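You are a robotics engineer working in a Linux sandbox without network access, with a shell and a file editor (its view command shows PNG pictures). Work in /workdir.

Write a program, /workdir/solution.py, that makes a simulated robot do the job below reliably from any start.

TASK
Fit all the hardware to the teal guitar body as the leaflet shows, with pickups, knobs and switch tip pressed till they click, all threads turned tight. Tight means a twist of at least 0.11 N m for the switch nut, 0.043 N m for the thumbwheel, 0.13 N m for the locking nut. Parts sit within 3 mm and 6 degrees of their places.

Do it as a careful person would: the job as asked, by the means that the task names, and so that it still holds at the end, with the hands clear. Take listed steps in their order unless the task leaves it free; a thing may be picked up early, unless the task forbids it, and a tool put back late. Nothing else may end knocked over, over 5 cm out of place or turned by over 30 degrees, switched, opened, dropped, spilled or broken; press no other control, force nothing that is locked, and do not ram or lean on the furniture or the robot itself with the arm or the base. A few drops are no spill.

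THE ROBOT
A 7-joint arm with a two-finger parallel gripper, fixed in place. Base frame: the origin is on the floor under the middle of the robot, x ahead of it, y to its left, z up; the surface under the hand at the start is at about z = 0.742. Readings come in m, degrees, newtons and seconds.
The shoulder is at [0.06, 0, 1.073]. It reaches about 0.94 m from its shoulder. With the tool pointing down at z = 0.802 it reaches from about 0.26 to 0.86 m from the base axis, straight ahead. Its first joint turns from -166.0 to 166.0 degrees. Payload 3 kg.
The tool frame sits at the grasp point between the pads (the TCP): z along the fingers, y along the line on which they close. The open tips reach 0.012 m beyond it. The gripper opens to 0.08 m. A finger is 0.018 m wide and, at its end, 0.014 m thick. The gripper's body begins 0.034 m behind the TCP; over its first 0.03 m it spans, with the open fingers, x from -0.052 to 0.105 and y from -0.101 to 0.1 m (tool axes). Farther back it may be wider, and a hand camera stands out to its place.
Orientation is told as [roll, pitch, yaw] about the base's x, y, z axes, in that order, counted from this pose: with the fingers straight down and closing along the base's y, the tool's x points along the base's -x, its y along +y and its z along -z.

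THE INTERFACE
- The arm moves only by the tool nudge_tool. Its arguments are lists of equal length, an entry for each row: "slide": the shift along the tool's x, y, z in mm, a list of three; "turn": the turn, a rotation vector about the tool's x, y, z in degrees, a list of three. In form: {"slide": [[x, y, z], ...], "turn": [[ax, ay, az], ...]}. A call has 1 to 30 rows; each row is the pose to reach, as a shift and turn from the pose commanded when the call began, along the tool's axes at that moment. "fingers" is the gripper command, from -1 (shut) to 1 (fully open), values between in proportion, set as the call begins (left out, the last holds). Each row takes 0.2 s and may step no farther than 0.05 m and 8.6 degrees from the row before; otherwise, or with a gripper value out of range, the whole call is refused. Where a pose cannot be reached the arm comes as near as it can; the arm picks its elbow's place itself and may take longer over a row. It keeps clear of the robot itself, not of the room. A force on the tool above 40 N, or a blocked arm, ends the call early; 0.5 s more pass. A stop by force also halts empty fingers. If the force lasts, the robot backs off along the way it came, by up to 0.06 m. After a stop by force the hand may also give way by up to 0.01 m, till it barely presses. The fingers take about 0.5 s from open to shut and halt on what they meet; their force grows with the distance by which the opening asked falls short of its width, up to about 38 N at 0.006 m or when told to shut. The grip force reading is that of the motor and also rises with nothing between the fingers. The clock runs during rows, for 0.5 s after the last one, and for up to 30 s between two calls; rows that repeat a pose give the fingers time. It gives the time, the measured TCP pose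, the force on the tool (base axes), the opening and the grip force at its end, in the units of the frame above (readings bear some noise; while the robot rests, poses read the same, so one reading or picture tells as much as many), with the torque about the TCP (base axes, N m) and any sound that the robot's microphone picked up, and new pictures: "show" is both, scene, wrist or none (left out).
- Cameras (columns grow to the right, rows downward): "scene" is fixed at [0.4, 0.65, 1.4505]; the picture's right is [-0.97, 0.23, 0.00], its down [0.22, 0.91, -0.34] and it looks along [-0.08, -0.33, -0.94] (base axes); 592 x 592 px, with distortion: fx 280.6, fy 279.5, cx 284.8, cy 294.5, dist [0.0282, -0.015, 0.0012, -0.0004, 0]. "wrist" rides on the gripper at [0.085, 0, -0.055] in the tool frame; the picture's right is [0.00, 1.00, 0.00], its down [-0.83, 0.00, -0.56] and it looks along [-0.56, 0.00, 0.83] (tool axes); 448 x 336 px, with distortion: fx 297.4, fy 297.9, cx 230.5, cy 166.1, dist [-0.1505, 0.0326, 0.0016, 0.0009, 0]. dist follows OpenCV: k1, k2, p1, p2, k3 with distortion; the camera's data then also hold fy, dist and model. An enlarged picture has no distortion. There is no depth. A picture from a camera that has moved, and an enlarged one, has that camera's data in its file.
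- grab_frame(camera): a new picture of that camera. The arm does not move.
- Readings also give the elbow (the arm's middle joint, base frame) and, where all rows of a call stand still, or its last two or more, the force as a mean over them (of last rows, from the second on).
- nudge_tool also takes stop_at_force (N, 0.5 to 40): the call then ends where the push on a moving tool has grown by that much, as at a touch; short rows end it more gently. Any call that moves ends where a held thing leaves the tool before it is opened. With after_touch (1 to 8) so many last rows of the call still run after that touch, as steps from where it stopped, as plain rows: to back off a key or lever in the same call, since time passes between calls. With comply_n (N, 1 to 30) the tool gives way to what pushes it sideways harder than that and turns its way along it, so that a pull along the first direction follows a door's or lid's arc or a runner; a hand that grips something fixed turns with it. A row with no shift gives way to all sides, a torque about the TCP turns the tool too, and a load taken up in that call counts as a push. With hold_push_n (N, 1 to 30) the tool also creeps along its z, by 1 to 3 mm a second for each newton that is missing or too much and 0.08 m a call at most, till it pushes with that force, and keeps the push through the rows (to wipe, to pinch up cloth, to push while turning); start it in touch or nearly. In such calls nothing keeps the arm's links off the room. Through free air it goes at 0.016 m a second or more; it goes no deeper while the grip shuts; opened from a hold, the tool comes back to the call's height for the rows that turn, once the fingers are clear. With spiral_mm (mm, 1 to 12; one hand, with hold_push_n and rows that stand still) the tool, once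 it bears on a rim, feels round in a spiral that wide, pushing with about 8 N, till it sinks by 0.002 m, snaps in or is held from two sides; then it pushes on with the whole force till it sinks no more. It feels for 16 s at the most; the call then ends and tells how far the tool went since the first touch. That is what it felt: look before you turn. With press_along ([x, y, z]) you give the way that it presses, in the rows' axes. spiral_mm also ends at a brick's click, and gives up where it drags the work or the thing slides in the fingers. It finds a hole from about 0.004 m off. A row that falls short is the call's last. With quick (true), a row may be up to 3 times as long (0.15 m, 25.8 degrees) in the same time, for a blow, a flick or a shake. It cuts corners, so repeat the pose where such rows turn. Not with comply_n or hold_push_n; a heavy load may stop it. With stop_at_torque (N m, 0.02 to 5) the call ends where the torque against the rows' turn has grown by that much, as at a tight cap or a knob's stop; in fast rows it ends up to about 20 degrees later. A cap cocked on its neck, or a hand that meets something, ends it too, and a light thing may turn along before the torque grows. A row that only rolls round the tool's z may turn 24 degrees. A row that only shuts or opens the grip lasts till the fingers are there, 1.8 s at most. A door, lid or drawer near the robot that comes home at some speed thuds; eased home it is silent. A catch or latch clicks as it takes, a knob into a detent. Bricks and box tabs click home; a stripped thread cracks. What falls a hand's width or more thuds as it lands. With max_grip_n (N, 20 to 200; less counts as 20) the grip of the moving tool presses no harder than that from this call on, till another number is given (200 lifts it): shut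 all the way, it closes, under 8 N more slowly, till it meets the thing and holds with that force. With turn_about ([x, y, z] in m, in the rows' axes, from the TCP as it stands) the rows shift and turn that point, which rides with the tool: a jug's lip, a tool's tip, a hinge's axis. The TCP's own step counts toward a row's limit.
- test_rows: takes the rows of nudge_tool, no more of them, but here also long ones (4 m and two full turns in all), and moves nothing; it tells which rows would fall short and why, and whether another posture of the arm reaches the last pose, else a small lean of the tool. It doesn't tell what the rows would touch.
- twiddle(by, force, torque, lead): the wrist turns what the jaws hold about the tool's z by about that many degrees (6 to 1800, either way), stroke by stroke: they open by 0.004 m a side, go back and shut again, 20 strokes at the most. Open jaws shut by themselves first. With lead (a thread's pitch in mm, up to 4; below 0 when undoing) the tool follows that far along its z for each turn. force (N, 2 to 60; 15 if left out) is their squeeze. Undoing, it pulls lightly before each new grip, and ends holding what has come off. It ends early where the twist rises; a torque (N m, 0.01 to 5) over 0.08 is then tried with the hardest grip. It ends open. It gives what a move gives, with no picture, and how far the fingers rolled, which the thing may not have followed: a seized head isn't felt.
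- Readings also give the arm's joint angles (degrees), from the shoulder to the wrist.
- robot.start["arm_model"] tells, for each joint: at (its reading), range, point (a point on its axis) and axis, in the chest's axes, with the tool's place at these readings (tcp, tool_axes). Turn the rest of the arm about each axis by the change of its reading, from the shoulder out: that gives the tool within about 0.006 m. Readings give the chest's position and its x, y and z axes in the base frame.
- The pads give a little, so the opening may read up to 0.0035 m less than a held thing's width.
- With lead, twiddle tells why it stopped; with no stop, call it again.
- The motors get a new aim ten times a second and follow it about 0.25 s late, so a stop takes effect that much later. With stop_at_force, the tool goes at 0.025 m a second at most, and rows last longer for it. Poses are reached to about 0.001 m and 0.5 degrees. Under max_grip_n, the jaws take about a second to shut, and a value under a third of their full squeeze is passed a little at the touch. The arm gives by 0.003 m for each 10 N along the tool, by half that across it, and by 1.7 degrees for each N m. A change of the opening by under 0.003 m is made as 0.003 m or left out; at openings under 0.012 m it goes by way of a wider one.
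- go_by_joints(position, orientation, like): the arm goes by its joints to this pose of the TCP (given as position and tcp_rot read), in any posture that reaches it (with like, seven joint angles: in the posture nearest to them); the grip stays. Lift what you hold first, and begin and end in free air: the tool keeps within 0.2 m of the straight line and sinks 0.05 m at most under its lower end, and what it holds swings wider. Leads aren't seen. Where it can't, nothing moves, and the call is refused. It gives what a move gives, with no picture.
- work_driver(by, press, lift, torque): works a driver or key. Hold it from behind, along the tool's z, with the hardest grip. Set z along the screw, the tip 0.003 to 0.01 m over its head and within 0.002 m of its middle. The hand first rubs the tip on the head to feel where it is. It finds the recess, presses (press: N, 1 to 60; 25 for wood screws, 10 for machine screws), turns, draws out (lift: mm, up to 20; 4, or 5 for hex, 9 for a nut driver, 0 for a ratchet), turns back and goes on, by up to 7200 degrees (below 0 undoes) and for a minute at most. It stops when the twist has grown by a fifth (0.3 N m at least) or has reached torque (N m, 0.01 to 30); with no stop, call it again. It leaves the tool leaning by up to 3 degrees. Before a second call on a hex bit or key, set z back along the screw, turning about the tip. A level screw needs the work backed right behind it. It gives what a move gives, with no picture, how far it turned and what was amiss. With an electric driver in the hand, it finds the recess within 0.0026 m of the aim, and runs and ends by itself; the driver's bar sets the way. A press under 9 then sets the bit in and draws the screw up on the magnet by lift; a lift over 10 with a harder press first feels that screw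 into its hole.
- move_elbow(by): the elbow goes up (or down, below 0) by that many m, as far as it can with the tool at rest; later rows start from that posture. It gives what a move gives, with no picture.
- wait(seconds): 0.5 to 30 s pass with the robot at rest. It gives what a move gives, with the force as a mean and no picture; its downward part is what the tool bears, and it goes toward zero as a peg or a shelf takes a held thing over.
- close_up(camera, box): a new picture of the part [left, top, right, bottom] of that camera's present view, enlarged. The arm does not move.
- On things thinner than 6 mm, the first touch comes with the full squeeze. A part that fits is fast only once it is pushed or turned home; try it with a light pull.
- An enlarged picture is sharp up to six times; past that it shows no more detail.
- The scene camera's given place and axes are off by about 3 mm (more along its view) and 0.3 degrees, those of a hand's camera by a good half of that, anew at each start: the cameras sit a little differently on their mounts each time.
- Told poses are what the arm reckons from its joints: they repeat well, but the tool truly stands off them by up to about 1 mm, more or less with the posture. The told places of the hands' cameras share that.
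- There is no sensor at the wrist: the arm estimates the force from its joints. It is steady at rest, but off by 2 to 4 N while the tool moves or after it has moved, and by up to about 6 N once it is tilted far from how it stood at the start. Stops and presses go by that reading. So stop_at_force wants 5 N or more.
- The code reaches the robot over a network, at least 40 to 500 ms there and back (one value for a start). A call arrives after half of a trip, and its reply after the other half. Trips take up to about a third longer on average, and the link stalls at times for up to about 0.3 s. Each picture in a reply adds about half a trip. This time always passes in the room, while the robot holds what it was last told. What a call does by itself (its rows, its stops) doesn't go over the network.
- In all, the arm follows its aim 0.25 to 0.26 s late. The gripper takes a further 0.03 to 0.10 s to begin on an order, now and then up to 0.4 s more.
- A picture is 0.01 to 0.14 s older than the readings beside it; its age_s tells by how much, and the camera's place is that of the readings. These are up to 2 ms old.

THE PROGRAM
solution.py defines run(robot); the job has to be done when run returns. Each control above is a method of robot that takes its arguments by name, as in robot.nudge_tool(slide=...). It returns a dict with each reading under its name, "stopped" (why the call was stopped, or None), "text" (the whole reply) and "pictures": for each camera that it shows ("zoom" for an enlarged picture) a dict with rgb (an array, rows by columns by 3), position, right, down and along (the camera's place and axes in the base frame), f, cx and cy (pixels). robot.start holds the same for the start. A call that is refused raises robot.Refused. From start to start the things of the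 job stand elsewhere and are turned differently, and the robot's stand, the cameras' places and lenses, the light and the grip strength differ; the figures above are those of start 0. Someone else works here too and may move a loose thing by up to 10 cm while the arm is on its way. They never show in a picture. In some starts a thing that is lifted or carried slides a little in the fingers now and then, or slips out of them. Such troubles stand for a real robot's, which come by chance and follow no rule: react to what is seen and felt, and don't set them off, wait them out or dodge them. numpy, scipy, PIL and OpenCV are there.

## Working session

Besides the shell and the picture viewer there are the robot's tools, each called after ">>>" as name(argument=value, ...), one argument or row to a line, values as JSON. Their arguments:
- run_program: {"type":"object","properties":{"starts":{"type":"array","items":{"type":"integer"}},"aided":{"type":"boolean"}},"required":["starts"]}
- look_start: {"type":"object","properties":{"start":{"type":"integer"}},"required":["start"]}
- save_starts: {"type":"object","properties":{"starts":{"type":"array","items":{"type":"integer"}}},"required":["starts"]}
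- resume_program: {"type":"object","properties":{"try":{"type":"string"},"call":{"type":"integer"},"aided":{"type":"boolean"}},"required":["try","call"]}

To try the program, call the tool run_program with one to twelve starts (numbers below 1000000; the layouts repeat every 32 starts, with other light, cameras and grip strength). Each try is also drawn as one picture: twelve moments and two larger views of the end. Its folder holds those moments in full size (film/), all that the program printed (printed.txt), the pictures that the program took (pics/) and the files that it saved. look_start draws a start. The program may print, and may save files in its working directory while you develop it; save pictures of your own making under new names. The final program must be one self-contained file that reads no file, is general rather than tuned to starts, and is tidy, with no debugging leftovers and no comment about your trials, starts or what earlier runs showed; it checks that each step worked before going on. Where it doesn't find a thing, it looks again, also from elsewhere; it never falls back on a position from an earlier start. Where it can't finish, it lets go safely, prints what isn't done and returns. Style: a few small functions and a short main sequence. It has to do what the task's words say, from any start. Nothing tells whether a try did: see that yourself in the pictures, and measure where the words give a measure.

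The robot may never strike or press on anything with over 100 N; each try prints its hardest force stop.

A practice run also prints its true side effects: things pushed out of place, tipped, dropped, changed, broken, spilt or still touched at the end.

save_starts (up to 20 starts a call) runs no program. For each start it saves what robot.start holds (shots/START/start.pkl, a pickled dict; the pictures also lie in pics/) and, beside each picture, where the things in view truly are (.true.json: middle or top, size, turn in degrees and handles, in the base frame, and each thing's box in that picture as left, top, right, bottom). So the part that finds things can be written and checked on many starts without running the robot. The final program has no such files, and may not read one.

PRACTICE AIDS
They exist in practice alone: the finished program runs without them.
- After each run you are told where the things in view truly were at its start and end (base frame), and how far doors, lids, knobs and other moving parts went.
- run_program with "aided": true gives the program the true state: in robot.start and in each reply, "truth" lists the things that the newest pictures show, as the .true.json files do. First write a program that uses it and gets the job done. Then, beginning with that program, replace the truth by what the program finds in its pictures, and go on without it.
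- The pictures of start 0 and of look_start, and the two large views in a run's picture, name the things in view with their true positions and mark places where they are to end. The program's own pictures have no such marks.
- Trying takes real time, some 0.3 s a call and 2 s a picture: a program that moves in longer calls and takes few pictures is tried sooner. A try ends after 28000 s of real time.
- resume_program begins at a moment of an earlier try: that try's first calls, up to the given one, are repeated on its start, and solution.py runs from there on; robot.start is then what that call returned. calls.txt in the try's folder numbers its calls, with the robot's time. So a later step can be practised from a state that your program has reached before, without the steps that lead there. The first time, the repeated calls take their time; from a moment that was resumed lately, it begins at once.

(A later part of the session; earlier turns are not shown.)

```bash
cd /workdir; wc -l src/*.py dev/*.py; cat src/a_geo.py src/b_shape.py src/c_job.py
```

```text
    87 src/a_geo.py
   190 src/b_shape.py
    65 src/c_job.py
   145 src/d_fit.py
   116 src/e_find.py
   116 src/f_arm.py
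   142 src/g_bench.py
   160 src/h_look.py
   196 src/i_grasp.py
   142 src/j_fit.py
    34 dev/base.py
    20 dev/data.py
    97 dev/g_arm.py
    81 dev/g_arm0.py
    73 dev/g_body.py
   109 dev/g_find.py
    79 dev/g_fit.py
    68 dev/g_geo.py
    86 dev/g_parts.py
   101 dev/g_shape.py
    42 dev/g_view.py
    60 dev/gather1.py
    38 dev/gather2.py
    20 dev/gather3.py
    17 dev/lib.py
    12 dev/m1.py
    42 dev/m2.py
    39 dev/m3.py
    57 dev/m4.py
    13 dev/m5.py
    10 dev/m6.py
    20 dev/m7.py
    69 dev/model_tool.py
    14 dev/mont.py
     6 dev/om.py
    20 dev/t1.py
    13 dev/t10.py
    14 dev/t11.py
    21 dev/t12.py
    24 dev/t13.py
     7 dev/t2.py
     5 dev/t3.py
    18 dev/t4.py
    19 dev/t5.py
    13 dev/t6.py
    22 dev/t7.py
    20 dev/t8.py
    31 dev/t9.py
     7 dev/truth.py
    17 dev/x1.py
    33 dev/x2.py
    13 dev/x3.py
    60 dev/x4.py
    32 dev/x5.py
    17 dev/x_dog.py
    73 dev/x_lib.py
  3045 total
"""Fits the hardware to the teal guitar body in the leaflet's order.

Parts are found by matching their shapes to the edges in hand-camera pictures. Lengths are in millimetres, angles
in degrees, and poses are 4x4 matrices in the body's frame: z up from its top, x to its tail, y to the leaflet.
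"""
import collections
import functools

import cv2
import numpy as np
from scipy import ndimage
from scipy.spatial.transform import Rotation

X, Y, Z = np.eye(3)
DOWN = np.diag([-1.0, 1.0, -1.0])


class Trouble(Exception):
    """A step that could not be done."""


# ---------------------------------------------------------------- geometry

def unit(v):
    v = np.asarray(v, float)
    return v / np.maximum(np.linalg.norm(v, axis=-1, keepdims=True), 1e-9)


def turn(vector):
    """Rotation matrix of a rotation vector."""
    return Rotation.from_rotvec(vector, degrees=True).as_matrix()


def turn_vector(matrix):
    return Rotation.from_matrix(matrix).as_rotvec(degrees=True)


def angle(a, b):
    return np.degrees(np.arccos(np.clip(np.dot(unit(a), unit(b)), -1, 1)))


def swing(a, b):
    """Rotation vector of the shortest turn from direction a to direction b."""
    return unit(np.cross(a, b)) * angle(a, b)


def heading(v):
    return np.degrees(np.arctan2(v[1], v[0]))


def wrapped(degrees):
    return (degrees + 180) % 360 - 180


def upright(yaw):
    """The tool's rotation with the fingers straight down."""
    return turn(Z * yaw) @ DOWN


def pose(position=(0, 0, 0), rotation=np.eye(3)):
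    out = np.eye(4)
    out[:3, :3], out[:3, 3] = rotation, position
    return out


def inverse(frame):
    return pose(-frame[:3, :3].T @ frame[:3, 3], frame[:3, :3].T)


def apply(frame, points):
    return np.asarray(points, float) @ frame[:3, :3].T + frame[:3, 3]


def shifted(frame, by):
    return pose(frame[:3, 3] + by, frame[:3, :3])


def apart(a, b):
    return np.linalg.norm(a[:3, 3] - b[:3, 3])


def near(a, b, millimetres, degrees):
    return apart(a, b) < millimetres and np.linalg.norm(turn_vector(a[:3, :3].T @ b[:3, :3])) < degrees


def grid(*axes):
    return np.stack(np.meshgrid(*axes, indexing="ij"), -1).reshape(-1, len(axes))


# ---------------------------------------------------------------- shapes

def contour(core, radius, step):
    """Points and outward normals round a rectangle (half sizes: core) whose corners are rounded."""
    arcs = max(2, int(np.ceil(radius * np.pi / 2 / step)))
    spots, normals = [], []
    for quarter, corner in enumerate(np.array([(1, 1), (-1, 1), (-1, -1), (1, -1)]) * core):
        for a in (quarter + (np.arange(arcs) + 0.5) / arcs) * np.pi / 2:
            spots.append(corner)
            normals.append((np.cos(a), np.sin(a)))
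        normal = np.round([np.cos((quarter + 1) * np.pi / 2), np.sin((quarter + 1) * np.pi / 2)])
        side = np.array([-normal[1], normal[0]]) * 2 * core
        count = int(np.ceil(np.abs(side).sum() / step))
        for share in (np.arange(count) + 0.5) / max(count, 1):
            spots.append(corner + side * share)
            normals.append(normal)
    return np.pad(spots, ((0, 0), (0, 1))), np.pad(normals, ((0, 0), (0, 1)))


class Shape:
    """Convex blocks with marks on them. An edge point has a place, a direction and two face normals."""

    def __init__(self, step):
        self.step, self.blocks = step, []
        self.edges, self.smooth = np.zeros((0, 4, 3)), np.zeros(0, bool)

    @property
    def points(self):
        return self.edges[:, 0]

    def size(self):
        return np.ptp(self.points, axis=0)

    def inner(self):
        """Some points just inside the outline."""
        rim = self.points[(self.edges[:, 2] != self.edges[:, 3]).any(1) & ~self.smooth]
        rim = rim[np.linspace(0, len(rim) - 1, 31).astype(int)]
        return rim - 2 * unit(rim * (1, 1, 0.3))

    @property
    def round(self):
        return self.size[1] < 1.1 * self.size[0]

    def add(self, frame, places, along, first, second, smooth=False):
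        rows = np.stack(np.broadcast_arrays(places, along, first, second), 1) @ frame[:3, :3].T
        rows[:, 0] += frame[:3, 3]
        self.edges = np.r_[self.edges, rows]
        self.smooth = np.r_[self.smooth, np.full(len(rows), smooth)]
        return self

    def block(self, profile, core=(0, 0)):
        """A body whose section is a rounded rectangle; profile lists (corner radius, height) upwards."""
        profile, core = np.array(profile, float), np.array(core, float)
        faces = np.r_[[(0, -1)], unit(np.diff(profile, axis=0)[:, ::-1] * (1, -1)), [(0, 1)]]
        for (radius, height), below, above in zip(profile, faces, faces[1:]):
            spots, out = contour(core, radius, self.step)
            self.add(pose(), spots + out * radius + Z * height, np.cross(Z, out),
                     out * below[0] + Z * below[1], out * above[0] + Z * above[1])
        widest = profile[:, 0].max()
        low, high = profile[profile[:, 0] == widest, 1][[0, -1]]
        count = int((high - low) / self.step + 0.5)
        heights = low + (high - low) * (np.arange(count)[:, None] + 0.5) / max(count, 1)
        for a in (np.arange(48) + 0.5) * 7.5:
            out, before, after = (turn(Z * (a + d)) @ X for d in (0, -3.75, 3.75))
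            self.add(pose(), np.sign(out) * np.r_[core, 0] + out * widest + heights * Z, Z, before, after, True)
        self.blocks.append((pose(), core, widest, profile[0, 1], profile[-1, 1]))
        return self

    def mark(self, radius, at, below=False, core=(0, 0)):
        """An outline on a flat face: a hole's rim, a cap, a screw."""
        spots, out = contour(np.array(core, float), radius, self.step)
        return self.add(pose(at, DOWN if below else np.eye(3)), spots + out * radius, np.cross(Z, out), Z, Z)

    def line(self, start, end, first, second, smooth=False):
        start, end = np.array(start, float), np.array(end, float)
        count = int(np.ceil(np.linalg.norm(end - start) / self.step))
        places = start + (end - start) * (np.arange(count)[:, None] + 0.5) / count
        return self.add(pose(), places, unit(end - start), first, second, smooth)

    def box(self, frame, margin):
        """Corners of the box round the shape."""
        return apply(frame, grid(*zip(self.points.min(0) - margin, self.points.max(0) + margin)))

    def distance(self, points):
        """Signed distance of points from the blocks."""
        nearest = np.full(points.shape[:-1], 500.0)
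        for back, core, radius, low, high in self.blocks:
            local = apply(back, points)
            beyond = np.abs(local[..., :2]) - core
            side = np.linalg.norm(np.maximum(beyond, 0), axis=-1) + np.minimum(beyond.max(-1), 0) - radius
            end = np.abs(local[..., 2] - (low + high) / 2) - (high - low) / 2
            gap = np.hypot(np.maximum(side, 0), np.maximum(end, 0)) + np.minimum(np.maximum(side, end), 0)
            nearest = np.minimum(nearest, gap)
        return nearest

    def hides(self, points, eye):
        """Which points lie behind the blocks, seen from the eye."""
        rays, gone, hidden = unit(eye - points), np.ones(len(points)), np.zeros(len(points), bool)
        for _ in range(10):
            gap = self.distance(points + rays * gone[:, None])
            hidden |= gap < -0.35
            gone += np.abs(gap) + 0.8
        return hidden

    def facing(self, eyes):
        """Which edge points show from each of these eyes, if nothing is in the way."""
        first, second = (eyes @ self.edges[:, k].T > (self.edges[:, k] * self.points).sum(1) for k in (2, 3))
        return np.where(self.smooth, first ^ second, first | second)


def rod(diameter, low, high, top=0.0, bottom=0.0):
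    """Profile of a cylinder with chamfers."""
    radius = diameter / 2
    corners = [(radius - bottom, low), (radius, low + bottom), (radius, high - top), (radius - top, high)]
    return list(dict.fromkeys(corners))


def cylinder(diameter, height, cap=0.0, bore=0.0):
    shape = Shape(max(0.5, diameter / 36)).block(rod(diameter, -height / 2, height / 2, 0.6, 0.6))
    if cap:
        shape.mark(cap / 2, Z * height / 2)
    return shape.mark(bore / 2, -Z * height / 2, below=True) if bore else shape


def slab(width, length, radius, low, high):
    return Shape(1.2).block([(radius, low), (radius, high)], (width / 2 - radius, length / 2 - radius))


def pickup(width, length, pitch):
    shape = slab(width, length, 5, -13, 13)
    for k in range(6):
        shape.mark(2.1, (0, (k - 2.5) * pitch, 13.3))
    return shape


def ring(width, length, inner_width, inner_length):
    return slab(width, length, 3, -2.5, 2.5).mark(4, Z * 2.5, core=(inner_width / 2 - 4, inner_length / 2 - 4))


def bridge():
    shape = slab(13, 88, 5, -6.5, 2.5)
    for end in (-1, 1):
        shape.mark(2.4, (0, 37 * end, 2.5)).mark(2.4, (0, 37 * end, -6.5), below=True)
    for y in (np.arange(6) - 2.5) * 10.4:
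        shape.line((0, y - 4.4, 6.5), (0, y + 4.4, 6.5), unit((1, 0, 1)), unit((-1, 0, 1)))
        for side in (-1, 1):
            slope = unit((side, 0, 1))
            shape.line((3.9 * side, y - 4.4, 2.5), (3.9 * side, y + 4.4, 2.5), Z, slope)
            for end in (-1, 1):
                shape.line((3.9 * side, y + 4.4 * end, 2.5), (0, y + 4.4 * end, 6.5), Y * end, slope)
    return shape


def tailpiece():
    shape = slab(18, 102, 7.8, -7.5, 0.5)
    arch = [np.array((8.5 * np.cos(a), 0, 0.5 + 7 * np.sin(a))) for a in np.linspace(0, np.pi, 13)]
    faces = [unit(np.cross(Y, b - a)) for a, b in zip(arch, arch[1:])]
    for end in (-1, 1):
        shape.mark(4.1, (0, 41 * end, 0.5)).mark(4.1, (0, 41 * end, -7.5), below=True)
        shape.line(arch[0] + Y * 28.6 * end, arch[-1] + Y * 28.6 * end, Y * end, Y * end)
        for a, b, face in zip(arch, arch[1:], faces):
            shape.line(a + Y * 28.6 * end, b + Y * 28.6 * end, Y * end, face)
    for spot, before, after in zip(arch[1:], faces, faces[1:]):
        shape.line(spot - Y * 28.6, spot + Y * 28.6, before, after, True)
    shape.blocks.append((inverse(pose((0, 0, 0.5), turn(X * 90))), np.array([1.5, 0]), 6.6, -28.6, 28.6))
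    return shape


def peg(*profiles):
    return functools.reduce(Shape.block, profiles, Shape(0.5))


def cavity(width, length):
    return Shape(1.0).mark(3, (0, 0, 0), core=(width / 2 - 3, length / 2 - 3))


def pads(opening):
    """The edges of the finger pads that the hand camera sees."""
    shape = Shape(0.5)
    lines = [((8.83, 1, 9.8), (8.83, 13, 9.8)), ((8.83, 1, -5.4), (8.83, 7, -5.4)),
             ((-8.6, 1, -5.5), (-8.6, 7, -5.5)), ((9.05, 9.35, -4.5), (9.05, 9.35, 8)),
             ((8.95, 14.28, -4.5), (8.95, 14.28, 8)), ((-8.55, 0, -5), (-8.55, 0, -1))]
    for side in (-1, 1):
        for ends in (np.array(lines) + Y * opening / 2) * (1, side, 1):
            shape.line(*ends, X, -Z)
    return shape


# ---------------------------------------------------------------- the job

# colour: warmth, greenness and brightness; lift: the TCP's height over the part's middle in a plain grasp;
# bore: the hole that tells the lower end from the upper one
Kind = collections.namedtuple("Kind", "shape colour lift bore", defaults=[0])
BRASS, AMBER, BLACK = (0.70, 0.19, 5.3), (0.92, 0.17, 5.0), (0.02, 0, 4.35)
CHROME, CREAM, TEAL = (0.06, 0, 5.1), (0.21, 0.06, 5.48), (-0.23, 0.2, 5.25)
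KINDS = {
    "thumbwheel": Kind(cylinder(19, 6, 4.5, 4.5), BRASS, 9),
    "spacer": Kind(cylinder(15, 10, 7.9, 7.9), BLACK, 9),
    "tailpiece": Kind(tailpiece(), CHROME, 7),
    "locking nut": Kind(cylinder(18, 14), CHROME, 13, 6.5),
    "bridge": Kind(bridge(), (0.18, 0.02, 5.0), 8),
    "bridge pickup": Kind(pickup(35, 85, 10.45), BLACK, 17),
    "neck pickup": Kind(pickup(30, 68, 9.85), CHROME, 17),
    "large ring": Kind(ring(49, 101, 36.1, 86.1), CREAM, 10),
    "small ring": Kind(ring(44, 84, 31.1, 69.1), CREAM, 10),
    "washer": Kind(Shape(0.9).block(rod(33, -0.8, 0.8, 0.5)).mark(6.2, Z * 0.8), CREAM, 9),
    "switch nut": Kind(cylinder(19, 7, 12.7, 12.7), CHROME, 9.5),
    "switch tip": Kind(cylinder(10.4, 17), AMBER, 11, 4.4),
    "volume knob": Kind(cylinder(25, 14.5, 14.9), AMBER, 10, 6.5),
    "tone knob": Kind(cylinder(25, 14.5, 14.9), BLACK, 10, 6.5)}

Seat = collections.namedtuple("Seat", "shape spot")
POSTS = [Seat(peg(rod(3.88, 2, 18.6, 1), rod(9.05, 0, 2)), (66, y, 0)) for y in (37, -37)]
STUDS = [Seat(peg(rod(5.96, 18.2, 28.2, 1), rod(7, 0, 18.2)), (115, y, 0)) for y in (41, -41)]
CAVITIES = [Seat(cavity(36, 86), (15.3, 0, 0)), Seat(cavity(31, 69), (-74.7, 0, 0))]
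SWITCH = Seat(peg(rod(3.82, 16, 24.3, 1), rod(6, 7.9, 16), rod(10, 6.6, 7.9), rod(11.5, 0, 6.6)), (-128.8, -88, 0))
POTS = [Seat(peg(rod(5.95, 2.6, 13.8, 1)), (x, y, 0))
        for x, y in ((11.1, 87.7), (57, 109.7), (108.9, 112.7), (154.8, 85.8))]

# heights of the part's middle: as it passes the top of its seat, where it first bears, and when it is home
Step = collections.namedtuple("Step", "name seats action over touch home")
STEPS = [
    *(Step("thumbwheel", [post], "screw", 21.6, 9.5, 5.0) for post in POSTS),
    *(Step("spacer", [stud], "lay", 33.2, 5.0, 5.0) for stud in STUDS),
    Step("tailpiece", STUDS, "lay", 35.7, 17.4, 17.4),
    *(Step("locking nut", [stud], "screw", 35.2, 31.4, 25.2) for stud in STUDS),
    Step("bridge", POSTS, "lay", 25.1, 14.5, 14.5),
    Step("bridge pickup", CAVITIES[:1], "press", 13.0, -1.3, -2.8),
    Step("neck pickup", CAVITIES[1:], "press", 13.0, -1.3, -2.8),
    Step("large ring", CAVITIES[:1], "lay", 13.0, 3.5, 2.5),
    Step("small ring", CAVITIES[1:], "lay", 13.0, 3.5, 2.5),
    Step("washer", [SWITCH], "lay", 25.1, 4.5, 0.8),
    Step("switch nut", [SWITCH], "screw", 27.8, 11.6, 5.1),
    Step("switch tip", [SWITCH], "press", 32.8, 27.0, 25.0),
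    *(Step("volume knob", [pot], "press", 21.0, 12.0, 10.0) for pot in POTS[::2]),
    *(Step("tone knob", [pot], "press", 21.0, 12.0, 10.0) for pot in POTS[1::2])]

BODY_TOP, TABLE = 784.0, -44.0
OUTLINE = np.array([
    (183, 102), (166, 123), (150, 135), (125, 144), (104, 147), (62, 140), (0, 109), (-29, 100), (-50, 102),
    (-103, 121), (-124, 122), (-142, 117), (-156, 107), (-159, 96), (-154, 87), (-132, 69), (-130, 55), (-139, 43),
    (-165, 27), (-169, -30), (-155, -44), (-152, -54), (-162, -67), (-191, -84), (-192, -99), (-174, -117),
    (-149, -124), (-125, -124), (-62, -102), (-33, -100), (-9, -108), (31, -135), (59, -144), (103, -145),
    (143, -133), (162, -117), (176, -96), (195, -28), (199, 7), (197, 53)], float)
# what the hand keeps out of, as x range, y range and the heights at the front and the back:
# the two leaflets, the valves in their rack, the wall
KEEP_OUT = [((-213, 213), (164, 322), (TABLE, 243)), ((-720, -437), (164, 322), (TABLE, 243)),
            ((-620, -478), (68, 112), (66, 66)), ((-720, 720), (322, 380), (600, 600))]
# the stretches of the bench that are searched, and a free place on the body to set a part down
PATCHES = [(320, -55), (320, 165), (-320, 165), (-320, -55), (0, -55), (0, 60), (-540, -55), (540, -55), (540, 165)]
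REST = np.array([72.0, -100.0, 0.0])
```

```bash
cd /workdir; cat src/d_fit.py src/e_find.py
```

```text
# ---------------------------------------------------------------- fitting shapes to pictures

COARSE = (1.5, 1.2, 1, 0.8, 0.6, 0.5)
FINE = (0.7, 0.5, 0.4, 0.3, 0.25, 0.2, 0.15, 0.12)


def lookup(image, pixels):
    """Bilinear samples of an image at an array of pixel positions."""
    flat = pixels.reshape(-1, 2).astype(np.float32)
    padded = np.resize(flat, (len(flat) // 1024 + 1, 1024, 2))
    values = cv2.remap(image, padded, None, cv2.INTER_LINEAR, borderMode=cv2.BORDER_REPLICATE)
    return values.reshape((-1,) + image.shape[2:])[:len(flat)].reshape(pixels.shape[:-1] + image.shape[2:])


class View:
    """An undistorted picture and its camera's pose. Each screen is a cloud of points that blocks the sight."""

    def __init__(self, picture, frame, screens=()):
        self.rgb, self.frame, self.eye = picture["rgb"], frame, frame[:3, 3]
        self.f, self.centre = picture["f"], np.array([picture["cx"], picture["cy"]])
        self.clear = np.pad(np.ones(np.subtract(self.rgb.shape[:2], 8), np.uint8), 4)
        for pixels, depth in map(self.project, screens):
            if (depth > 20).any():
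                cv2.fillConvexPoly(self.clear, cv2.convexHull(np.int32(pixels[depth > 20])), 0)

    def project(self, points):
        local = (points - self.eye) @ self.frame[:3, :3]
        depth = np.maximum(local[..., 2], 1.0)
        return self.centre + self.f * local[..., :2] / depth[..., None], depth

    def sees(self, points):
        return lookup(self.clear, self.project(points)[0]) > 0

    def colour(self, points):
        """The median warmth, greenness and brightness at these points."""
        logs = np.log(lookup(self.rgb, self.project(points)[0]) + 25.0)
        return np.median(logs @ [(1, -0.5, 0), (0, 1, 1), (-1, -0.5, 0)], axis=-2)


def slopes(view, blur):
    """Gradients of the log colours, scaled so that a step reads as its height."""
    smooth = cv2.GaussianBlur(np.log(view.rgb.astype(np.float32) + 25), (0, 0), blur) * (blur * 2.5 / 8)
    return cv2.Sobel(smooth, -1, 1, 0), cv2.Sobel(smooth, -1, 0, 1)


def visible(shape, frame, view):
    eye = apply(inverse(frame), view.eye)
    edges = shape.edges[shape.facing(eye[None])[0]]
    if len(shape.blocks) > 1 or not shape.round:
        edges = edges[~shape.hides(edges[:, 0], eye)]
    return edges[view.sees(apply(frame, edges[:, 0]))]


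def match(edges, frame, view, reach):
    """For each edge point: its place, the way across it, how far off the picture's edge is, and how clear."""
    points = apply(frame, edges[:, 0])
    across = unit(np.cross(points - view.eye, edges[:, 1] @ frame[:3, :3].T))
    pixels = view.project(points)[0]
    normal = view.project(points + across)[0] - pixels
    scale, normal = np.linalg.norm(normal, axis=1) + 1e-6, unit(normal)[:, None]
    spread = np.clip(reach * scale.mean(), 0.8, 20)
    steps = np.arange(-int(2.5 * spread) - 2, int(2.5 * spread) + 3)
    gx, gy = (lookup(g, pixels[:, None] + normal * steps[:, None]) for g in slopes(view, 1.0 if spread < 6 else 2.0))
    with_edge = np.linalg.norm(gx * normal[..., :1] + gy * normal[..., 1:], axis=-1)
    against = np.linalg.norm(gx * normal[..., 1:] - gy * normal[..., :1], axis=-1)[:, 1:-1]
    left, middle, right = with_edge[:, :-2], with_edge[:, 1:-1], with_edge[:, 2:]
    peak = (middle > left) & (middle >= right)
    offsets = steps[1:-1] + 0.5 * peak * (left - right) / np.minimum(left - 2 * middle + right, -1e-9)
    strength = np.maximum(middle - 1.5 * against - 0.03, 0)
    weights = peak * strength / (strength + 0.1) * np.exp(-offsets ** 2 / 2 / spread ** 2)
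    best = np.arange(len(points)), weights.argmax(1)
    return points, across, offsets[best] / scale, weights[best]


def refine(shape, frame, views, reaches, give, prior=None):
    """Fit a pose to the pictures' edges; give is how far it may leave the prior (three shifts, three turns).

    Returns the share of the shape's edges that the pictures bear out, and the pose."""
    prior = frame if prior is None else prior
    stiffness = np.r_[1 / np.square(give), np.full(3 * len(views), 1 / 0.25 ** 2)]
    drifts, support = np.zeros((len(views), 3)), []
    for stage, reach in enumerate(reaches):
        if stage % 3 == 0:
            shown = [visible(shape, frame, view) for view in views]
        state = np.r_[frame[:3, 3] - prior[:3, 3], turn_vector(frame[:3, :3] @ prior[:3, :3].T), drifts.ravel()]
        matrix, pull, support = np.diag(stiffness), -stiffness * state, []
        for k, (view, edges) in enumerate(zip(views, shown)):
            if len(edges) < 8:
                continue
            points, across, offsets, weights = match(edges, shifted(frame, drifts[k]), view, reach)
            rows = np.zeros((len(points), len(state)))
            rows[:, :3] = rows[:, 6 + 3 * k:9 + 3 * k] = across
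            rows[:, 3:6] = np.radians(np.cross(points - frame[:3, 3], across))
            weighted = rows.T * weights * min(1, 60 / len(points)) / (0.5 * reach) ** 2
            matrix, pull = matrix + weighted @ rows, pull + weighted @ offsets
            support.extend(weights)
        step = np.linalg.solve(matrix, pull)
        frame = pose(frame[:3, 3] + step[:3], turn(step[3:6]) @ frame[:3, :3])
        drifts += step[6:].reshape(-1, 3)
    return (float(np.mean(support)) if support else 0.0), frame


def slide(shape, frame, views, spans, step):
    """The shift within these spans that lays the shape on the most edges."""
    shifts = grid(*(np.arange(-int(s / step), int(s / step) + 1) * step for s in spans))
    total = -1e-6 * np.linalg.norm(shifts, axis=1)
    for view in views:
        edges = visible(shape, frame, view)
        edges = edges[::len(edges) // 100 + 1]
        if len(edges) < 8:
            continue
        points = apply(frame, edges[:, 0])
        pixels, depth = view.project(points)
        along = unit(view.project(points + edges[:, 1] @ frame[:3, :3].T)[0] - pixels)
        spots = view.project(points + shifts[:, None])[0]
        gx, gy = (lookup(g, spots) for g in slopes(view, round(max(1.0, 0.55 * step * view.f / depth.mean()), 1)))
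        strength = np.linalg.norm(gx * along[:, 1:] - gy * along[:, :1], axis=-1)
        strength = np.maximum(strength - np.linalg.norm(gx * along[:, :1] + gy * along[:, 1:], axis=-1), 0)
        total += (strength / (strength + 0.15)).mean(1)
    return shifted(frame, shifts[total.argmax()])


def best(fits):
    return max(fits, key=lambda fit: fit[0])


def likeness(kind, frames, views, cast):
    """For each pose: how well the colour just inside the outline suits the kind of part, from 0 to 1."""
    points = np.array([apply(frame, kind.shape.inner) for frame in frames])
    shown = np.array([view.sees(points).mean(1) > 0.8 for view in views])
    misfit = np.sum(((np.array([view.colour(points) for view in views]) - cast - kind.colour) / (0.3, 0.13, 0.75)) ** 2, -1)
    return (shown / (1 + misfit ** 2)).sum(0) / np.maximum(shown.sum(0), 1)


def right_way_up(kind, frame, views):
    """The pose, turned end for end if the pictures show the part's bore at what was taken for its top."""
    bore, evidence = Shape(0.3).mark(kind.bore / 2, -Z * kind.shape.size[2] / 2, below=True), []
    for end in (frame, frame @ pose(rotation=DOWN)):
        facing = [view for view in views if angle(view.eye - end[:3, 3], -end[:3, 2]) < 77]
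        support = refine(bore, end, facing, (0.4, 0.3, 0.25), (0.3, 0.3, 0.3, 0.1, 0.1, 0.1))[0]
        evidence.append((support - 0.3 if facing else 0.0, end))
    return best(evidence)[1]


# ---------------------------------------------------------------- searching for parts

CELL, LAYER, LAYERS = 1.25, 2.5, 20
ROUND_LEANS = [(0, 0), (20, 0), (40, 0), (62, 0), (90, 0)]
LONG_LEANS = [(0, 0), (20, 0), (-20, 0), (0, 11), (0, -11), (90, 0), (-90, 0)]


def flatten(views, corner, cells):
    """Edge directions (as doubled angles) that pictures from one eye show on a level plane, and where they show it."""
    steps = (np.arange(2 * cells) - 0.5) * CELL / 2
    plane = (corner + grid(steps, steps, [0])).reshape(2 * cells, -1, 3)
    field = np.zeros(plane.shape, np.float32)
    for view in views:
        pixels, depth = view.project(plane)
        rgb = cv2.GaussianBlur(view.rgb, (0, 0), np.clip(0.2 * view.f / depth.mean(), 0.1, 4))
        smooth = cv2.GaussianBlur(np.log(lookup(rgb, pixels).astype(np.float32) + 25), (0, 0), 1.0)
        gy, gx = cv2.Sobel(smooth, -1, 1, 0), cv2.Sobel(smooth, -1, 0, 1)
        xx, yy, xy = (np.einsum("ijk,ijk->ij", a, b) for a, b in ((gx, gx), (gy, gy), (gx, gy)))
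        field += np.dstack([yy - xx, -2 * xy, xx + yy + 0.2]) * (lookup(view.clear, pixels) / (xx + yy + 0.2))[..., None]
    return cv2.resize(field / np.maximum(field[..., 2:], 1), (cells, cells), interpolation=cv2.INTER_AREA)


@functools.lru_cache(maxsize=None)
def templates(shape, lean):
    """For each heading of a leaning shape: its rotation, its middle's height, and edge points with their directions."""
    tilt, dip = lean
    yaws = range(0, 360, 360 // (1 + tilt // 5)) if shape.round else range(0, 180, 5)
    eyes, out = grid((-110, 110), (-110, 110), [350]), []
    for yaw in yaws:
        rotation = turn(Z * yaw) @ turn(X * dip) @ turn(Y * tilt)
        edges = shape.edges[np.nonzero(shape.facing(eyes @ rotation))[1], :2] @ rotation.T
        edges = edges[np.abs(edges[:, 1, 2]) < 0.7]
        bins = np.round(np.arctan2(edges[:, 1, 1], edges[:, 1, 0]) * 8 / np.pi).astype(int) % 8
        order = np.argsort(bins, kind="stable")
        shares = np.cumsum(np.bincount(bins)[bins[order]] ** -0.6)
        picks = order[np.searchsorted(shares, (np.arange(80) + 0.5) / 80 * shares[-1])]
        out.append((rotation, -(shape.points @ rotation[2]).min(), edges[picks, 0], bins[picks]))
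    return out


class Volume:
    """The edges on which pictures from several eyes agree, in level layers above a square of the floor."""

    def __init__(self, groups, centre, half, floor):
        self.groups, self.corner = groups, np.r_[np.subtract(centre, half), floor]
        cells = 2 * int(half / CELL)
        total = np.zeros((LAYERS, cells, cells, 3), np.float32)
        for views in groups:
            field, eye = flatten(views, self.corner + Z * 15, cells), views[0].eye - self.corner
            for k, scale in enumerate((eye[2] - np.arange(LAYERS) * LAYER) / (eye[2] - 15)):
                total[k] += cv2.warpAffine(field, np.c_[np.eye(2) * scale, eye[1::-1] / CELL * (1 - scale)], (cells, cells))
        self.edges = (total[..., 0] + 1j * total[..., 1]) / np.maximum(total[..., 2], min(len(groups), 2.5))
        self.strength = {shrink: self.by_direction(shrink) for shrink in (1, 2)}

    def by_direction(self, shrink):
        cells = self.edges.shape[1] // shrink
        edges = self.edges.reshape(LAYERS, cells, shrink, cells, shrink).mean((2, 4))
        edges = np.pad(edges, ((1, 12), (0, 0), (0, 0))).ravel()
        return [np.int16(np.maximum((edges * 1j ** (-k / 2)).real, -0.3) * 100) for k in range(8)]

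    def ridges(self):
        """Points on the clear edges."""
        strength = np.abs(self.edges)
        cells = np.argwhere(strength.max(0) > 0.62)
        return self.corner + np.c_[cells * CELL, strength.argmax(0)[tuple(cells.T)] * LAYER]

    def propose(self, shape, lean, count):
        """The poses at which a leaning shape best matches the edges, each with its score."""
        shrink = 1 if shape.round else 2
        cell, cells, options = CELL * shrink, self.edges.shape[1] // shrink, templates(shape, lean)
        top, choice = np.zeros((2, 8 * cells * cells), np.int16)
        for k, (_, height, points, bins) in enumerate(options):
            spots = np.round((points + Z * height) / (cell, cell, LAYER)).astype(int)
            total = np.zeros_like(top)
            for start, direction in zip(np.maximum((spots + (0, 0, 1)) @ (cells, 1, cells * cells), 0), bins):
                total += self.strength[shrink][direction][start:start + len(top)]
            choice[total > top] = k
            np.maximum(top, total, out=top)
        top, choice = top.reshape(8, cells, cells), choice.reshape(8, cells, cells)
        level, score = top.argmax(0), top.max(0)
        peaks = np.argwhere((score == ndimage.maximum_filter(score, 9)) & (score > 800))
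        for i, j in peaks[np.argsort(-score[tuple(peaks.T)])[:count]]:
            rotation, height = options[choice[level[i, j], i, j]][:2]
            place = (i + 0.5) * cell - CELL / 2, (j + 0.5) * cell - CELL / 2, level[i, j] * LAYER + height
            yield score[i, j] / 8000, pose(self.corner + place, rotation)

    def showing(self, shape, frame):
        """From each eye, the picture that shows most of a shape."""
        corners = np.r_[shape.box(frame, 0), shape.box(frame, 8)]
        shown = [best((view.sees(corners).sum(), view) for view in views) for views in self.groups]
        return [view for count, view in shown if count > 7]

    def find(self, kind, cast, count):
        """Likely poses of a kind of part at so many places, each with its score."""
        shape, views, guesses = kind.shape, sum(self.groups, []), []
        for lean in ROUND_LEANS if shape.round else LONG_LEANS:
            guesses += self.propose(shape, lean, 8 * count)
        if not guesses:
            return []
        scores, frames = zip(*guesses)
        scores, places, fits = scores * likeness(kind, frames, views, cast), [], []
        for k in np.argsort(-scores):
            place = next((place for place in places if apart(place[0][1], frames[k]) < 9), None)
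            if place:
                place.append((scores[k], frames[k]))
            elif len(places) < count and scores[k] > max(0.1, 0.4 * scores.max()):
                places.append([(scores[k], frames[k])])
        for place in places:
            views = self.showing(shape, place[0][1])
            support, frame = best(refine(shape, frame, views, COARSE, (3, 3, 3, 10, 10, 10))
                                  for score, frame in place[:6] if score > 0.6 * place[0][0])
            if len(views) > 1:
                fits.append((support * likeness(kind, [frame], views, cast)[0] ** 0.5, frame))
        return fits
```

```bash
cd /workdir; cat src/f_arm.py src/g_bench.py
```

```text
# ---------------------------------------------------------------- the arm

LENS = pose((85, 0, -55), np.array([[0, 1, 0], [-0.8273, 0, -0.5618], [-0.5618, 0, 0.8273]]).T)
PALM = np.r_[grid((-22, 0, 22), np.linspace(-101, 101, 21), [-34]),
             grid((-31, 31), np.linspace(-101, 101, 11), (-60, -90, -120)),
             grid((-52, -40), (-40, -20, 0, 20, 40), (-43, -85)),
             grid((40, 60, 80, 97), (-16, 0, 16), [-46]), grid([107], (-16, 0, 16), (-70, -90)),
             grid((-50, 50), (-50, 50), (-160, -220))]


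def finger_points(inner, outer):
    """Points on the fingers, over the way their pads sweep between two openings."""
    side = np.r_[grid(np.linspace(-8, 8, 6), np.linspace(inner / 2 + 1, outer / 2 + 13, 8), [12]),
                 grid((-9, 9), np.linspace(inner / 2, outer / 2 + 14, 7), (9, -4)),
                 grid((-9, 0, 9), [outer / 2 + 14], [4]), grid((-9, 0, 9), [outer / 2 + 22], [-12]),
                 grid((-9, 0, 9), [outer / 2 + 28], [-22])]
    return np.r_[side, side * (1, -1, 1)]


class Arm:
    """The robot's controls, with poses told in a frame of choice."""

    def __init__(self, robot):
        start = robot.start
        self.robot, self.optics = robot, start["pictures"]["wrist"]
        self.origin, self.mount, self.clicks = pose(), LENS, 0
        self.shoulder = (start["chest position"] + np.dot(start["arm_model"]["point"][0], start["chest axes"])) * 1000
        self.note(start)

    def note(self, reply):
        rotation = Rotation.from_euler("xyz", reply["tcp_rot"], degrees=True).as_matrix() @ DOWN
        self.tool = inverse(self.origin) @ pose(np.array(reply["position"]) * 1000, rotation)
        self.width, self.wrist = reply["grip_width"] * 1000, reply["joint angles"][6]
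        self.stopped = reply["stopped"] or ""
        self.clicks += any(sound in str(reply.get("heard")) for sound in ("click", "snap"))

    def rebase(self, frame):
        """Tell poses in this frame from now on."""
        back = inverse(frame)
        self.origin, self.tool, self.shoulder = self.origin @ frame, back @ self.tool, apply(back, self.shoulder)

    def posture(self, tool, wrist=-45.0):
        """Position, lean and yaw of a tool pose, the yaw unwrapped for a last joint near this angle."""
        lean = swing(-Z, tool[:3, 2])
        yaw, azimuth = heading(-(turn(-lean) @ tool[:3, 0])), heading(tool[:3, 3] - self.shoulder)
        return np.r_[tool[:3, 3], lean, azimuth - wrist + wrapped(yaw - azimuth + wrist)]

    def overreach(self, tool):
        """By how much a pose lies beyond the arm's stretch; below 0 where it is within it."""
        knuckle = tool[:3, 3] - 207 * tool[:3, 2] - self.shoulder
        return np.linalg.norm(knuckle - 88 * unit(knuckle - tool[:3, 2] * (knuckle @ tool[:3, 2]))) - 711

    def reaches(self, tool):
        twist = self.posture(tool)[6] - heading(tool[:3, 3] - self.shoulder)
        return self.overreach(tool) < 0 and -100 < twist < 192

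    def path(self, goals, pace):
        """Poses in small steps from the present one through the goals."""
        poses, start = [], self.posture(self.tool, self.wrist)
        for end in map(self.posture, goals):
            span = end - start
            count = int(max(np.linalg.norm(span[:3]) / pace, (np.linalg.norm(span[3:6]) + abs(span[6])) / 8)) + 1
            poses += [pose(q[:3], turn(q[3:6]) @ upright(q[6])) for q in np.linspace(start, end, count + 1)[1:]]
            start = end
        return poses

    def rows(self, poses, opening=None, **options):
        if opening is not None:
            options["fingers"] = float(np.clip(opening / 40 - 1, -1, 1))
        steps = [inverse(self.tool) @ step for step in poses]
        self.note(self.robot.nudge_tool(slide=[step[:3, 3].tolist() for step in steps],
                                        turn=[turn_vector(step[:3, :3]).tolist() for step in steps], **options))

    def move(self, *goals, pace=45.0, rest=1, **options):
        """Go through these poses, so many millimetres a row; tells whether the last was reached."""
        poses = self.path(goals, pace)
        poses += poses[-1:] * rest
        for first in range(0, len(poses), 28):
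            rows = poses[first:first + 28]
            self.rows(rows if near(self.tool, rows[0], 49, 8.5) else [poses[first - 1]] + rows, **options)
            if self.stopped or not near(self.tool, rows[-1], 25, 6):
                return False
        return near(self.tool, goals[-1], 4, 3)

    def rise(self, by, **options):
        return self.move(shifted(self.tool, Z * by), **{"pace": 12, "rest": 0, **options})

    def grip(self, opening):
        self.rows([self.tool], opening)

    def roll(self, by, sink, opening):
        """Set the fingers, then turn the upright tool clockwise about its axis as it sinks."""
        start, count = self.tool, int(abs(by) / 23) + 1
        shares = np.r_[0, 0, np.linspace(0, 1, count + 1)]
        self.rows([start @ pose(Z * sink * share, turn(Z * by * share)) for share in shares], opening)

    def shoot(self, points, screens=()):
        """An enlarged picture that takes in these points."""
        local = apply(inverse(self.tool @ self.mount), points)
        rays, lens = np.clip(local[:, :2] / np.maximum(local[:, 2:], 1), -1, 1), self.optics
        bend = np.polyval([lens["dist"][1], lens["dist"][0], 1], np.minimum((rays ** 2).sum(1, keepdims=True), 1.5))
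        spots, size = (lens["cx"], lens["cy"]) + lens["f"] * rays * bend, np.array(lens["rgb"].shape[1::-1])
        low = np.clip(spots.min(0), 0, size - 40)
        box = np.r_[low, np.clip(spots.max(0), low + 40, size)]
        picture = self.robot.close_up(camera="wrist", box=box.tolist())["pictures"]["zoom"]
        axes = self.origin[:3, :3].T @ np.c_[picture["right"], picture["down"], picture["along"]]
        tool = pose(self.tool[:3, 3], Rotation.from_matrix(axes @ LENS[:3, :3].T).as_matrix())
        fingers = [apply(tool, grid((-10, 10), (self.width / 2 + np.array([-1, 30])) * side, (13, -37))) for side in (-1, 1)]
        return View(picture, tool @ self.mount, fingers + list(screens))

    def shoot_hand(self, points):
        """The same for points in the tool's frame, and told in that frame."""
        view = self.shoot(apply(self.tool, points))
        return View(dict(rgb=view.rgb, f=view.f, cx=view.centre[0], cy=view.centre[1]), self.mount)


# ---------------------------------------------------------------- the bench and moving about over it

MAP_CORNER, MAP_CELL, MAP_SIZE = np.array([-720.0, -380.0]), 2.0, (720, 380)
LEAFLETS = [np.concatenate([grid(np.linspace(*xs, 9), [y], (TABLE, z)) for y, z in np.linspace(*zip(ys, zs), 7)])
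            for xs, ys, zs in KEEP_OUT[:2]]


class Part:
    """A piece of hardware, where it was last seen, and the grasps that have failed on it."""

    def __init__(self, name, frame, score):
        self.name, self.kind, self.shape = name, KINDS[name], KINDS[name].shape
        self.frame, self.score, self.failed = frame, score, []

    def covers(self, points, margin):
        return self.shape.distance(apply(inverse(self.frame), points)) < margin

    def overlaps(self, other):
        return apart(self.frame, other.frame) < 110 and any(
            a.covers(apply(b.frame, b.shape.inner * 0.8), 0.5).any() for a, b in ((self, other), (other, self)))

    @property
    def tilt(self):
        return angle(self.frame[:3, 2], Z)


def map_cells(points):
    cells = np.round((points[..., :2] - MAP_CORNER) / MAP_CELL).astype(int)
    return tuple(np.moveaxis(np.clip(cells, 0, np.subtract(MAP_SIZE, 1)), -1, 0))


def bare_heights():
    """The heights of the bench with the bare body and the furniture on it."""
    heights = np.full(MAP_SIZE, TABLE, np.float32)
    cv2.fillPoly(heights, [np.int32(np.c_[map_cells(OUTLINE)[::-1]])], 0)
    for xs, ys, zs in KEEP_OUT:
        (left, right), (front, back) = map_cells(np.c_[xs, ys])
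        heights[left:right + 1, front:back + 1] = np.linspace(*zs, back + 1 - front)
    for seat in POSTS + STUDS + POTS + [SWITCH]:
        points = seat.shape.points + seat.spot
        np.maximum.at(heights, map_cells(points), points[:, 2])
    return heights


class Relief:
    """A height map of all that the hand must not touch."""

    def __init__(self, bench, without=None):
        heights = bench.heights.copy()
        clouds = [apply(part.frame, part.shape.points) for part in bench.loose + bench.fitted if part is not without]
        points = np.concatenate(clouds + [bench.clutter])
        np.maximum.at(heights, map_cells(points), points[:, 2])
        self.maps = [cv2.dilate(heights, cv2.getStructuringElement(cv2.MORPH_ELLIPSE, (k, k))) for k in (1, 3, 9)]

    def depths(self, points):
        """How deep the points dip into the map as it is, a little widened, and widened further."""
        cells = map_cells(points)
        return np.maximum([(heights[cells] - points[..., 2]).max() for heights in self.maps], 0)


class Bench:
    """What is known of the work: the parts, the measured seats and the things in the way."""

    def __init__(self, robot):
        self.arm, self.heights, self.clutter = Arm(robot), bare_heights(), np.zeros((0, 3))
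        self.loose, self.fitted, self.seats, self.leads = [], [], {}, {}
        self.cast, self.load = np.zeros(3), None

    def lose(self, part, place):
        """Forget a part that is not where it was taken to be, and keep the place as a lead."""
        self.loose = [other for other in self.loose if other is not part]
        self.leads.setdefault(part.name, []).append(place[:2])


def travel(bench, goal, **options):
    """Go to a pose by the simplest way that keeps the hand and its load clear."""
    arm, relief = bench.arm, Relief(bench)
    hand = np.r_[PALM, finger_points(0, arm.width), finger_points(*[options.get("opening", arm.width)] * 2)]
    if bench.load:
        hand = np.r_[hand, apply(bench.load.frame, bench.load.shape.inner)]

    def raised(tool, level, front):
        return pose((tool[0, 3], min(tool[1, 3], front), max(tool[2, 3], level)), tool[:3, :3])

    def cost(way):
        poses = arm.path(way, 16)
        strain = sum(max(arm.overreach(tool), 0) for tool in poses)
        return 5 * strain + sum(relief.depths(apply(tool, hand) - Z * 8)[2] for tool in poses)

    ways = [[goal]] + [[raised(arm.tool, level, np.inf), raised(arm.tool, level, front),
                        raised(goal, level, front), raised(goal, level, np.inf), goal]
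                       for front in (np.inf, 90, 0) for level in (20, 70, 130)]
    costs = []
    for way in ways:
        costs.append(cost(way) + len(costs))
        if costs[-1] < len(costs):
            break
    return arm.move(*ways[int(np.argmin(costs))], **options)


def viewpoints(bench, target, distance, slant, count):
    """Tool poses from which the camera looks at a target from well-spread sides."""
    arm, relief, options = bench.arm, Relief(bench), []
    hand, gaze = np.r_[PALM, finger_points(80, 80)], turn(-Y * 28) @ Z
    for side in range(0, 360, 15):
        for roll, lean in ((0, slant), (40, slant), (-40, slant), (80, slant), (-80, slant), (0, slant + 15),
                           (60, slant + 15), (-60, slant + 15), (110, slant), (-110, slant)):
            back, rotation = turn(Z * side) @ turn(Y * lean) @ Z, upright(side + 180 + roll)
            rotation = turn(swing(rotation @ gaze, -back)) @ rotation
            tool = pose(target + back * distance - rotation @ LENS[:3, 3], rotation)
            sight = target + np.outer(np.linspace(35, distance, 20), back) - Z * 8
            if arm.reaches(tool) and not relief.depths(np.r_[apply(tool, hand) - Z * 15, sight])[2]:
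                options.append((side, tool, abs(roll) / 5 + lean - slant + abs(wrapped(side + 90)) / 15))
                break
    chosen = []

    def merit(option):
        return min([abs(wrapped(option[0] - side)) for side, _, _ in chosen] + [90]) - option[2]

    for _ in range(min(count, len(options))):
        chosen.append(max(options, key=merit))
    for _ in range(len(chosen)):
        chosen.pop(0)
        chosen.append(max(options, key=merit))
    tools = sorted((tool for _, tool, _ in chosen), key=lambda tool: arm.posture(tool)[6])
    yaw = arm.posture(arm.tool, arm.wrist)[6]
    return min(tools, tools[::-1], key=lambda order: sum(abs(arm.posture(tool)[6] - yaw) for tool in order[:1]))


def photograph(bench, boxes, distance, slant, count):
    """Pictures of these clouds of points from several sides, a list for each side."""
    groups = []
    for tool in viewpoints(bench, np.concatenate(boxes).mean(0), distance, slant, count):
        travel(bench, tool, rest=2, opening=80)
        groups.append([bench.arm.shoot(box, LEAFLETS) for box in boxes])
    return groups


def close_views(bench, shape, frame, margin, count=2):
    return sum(photograph(bench, [shape.box(frame, margin)], 150 + shape.size[1] / 4, 33, count), [])
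```

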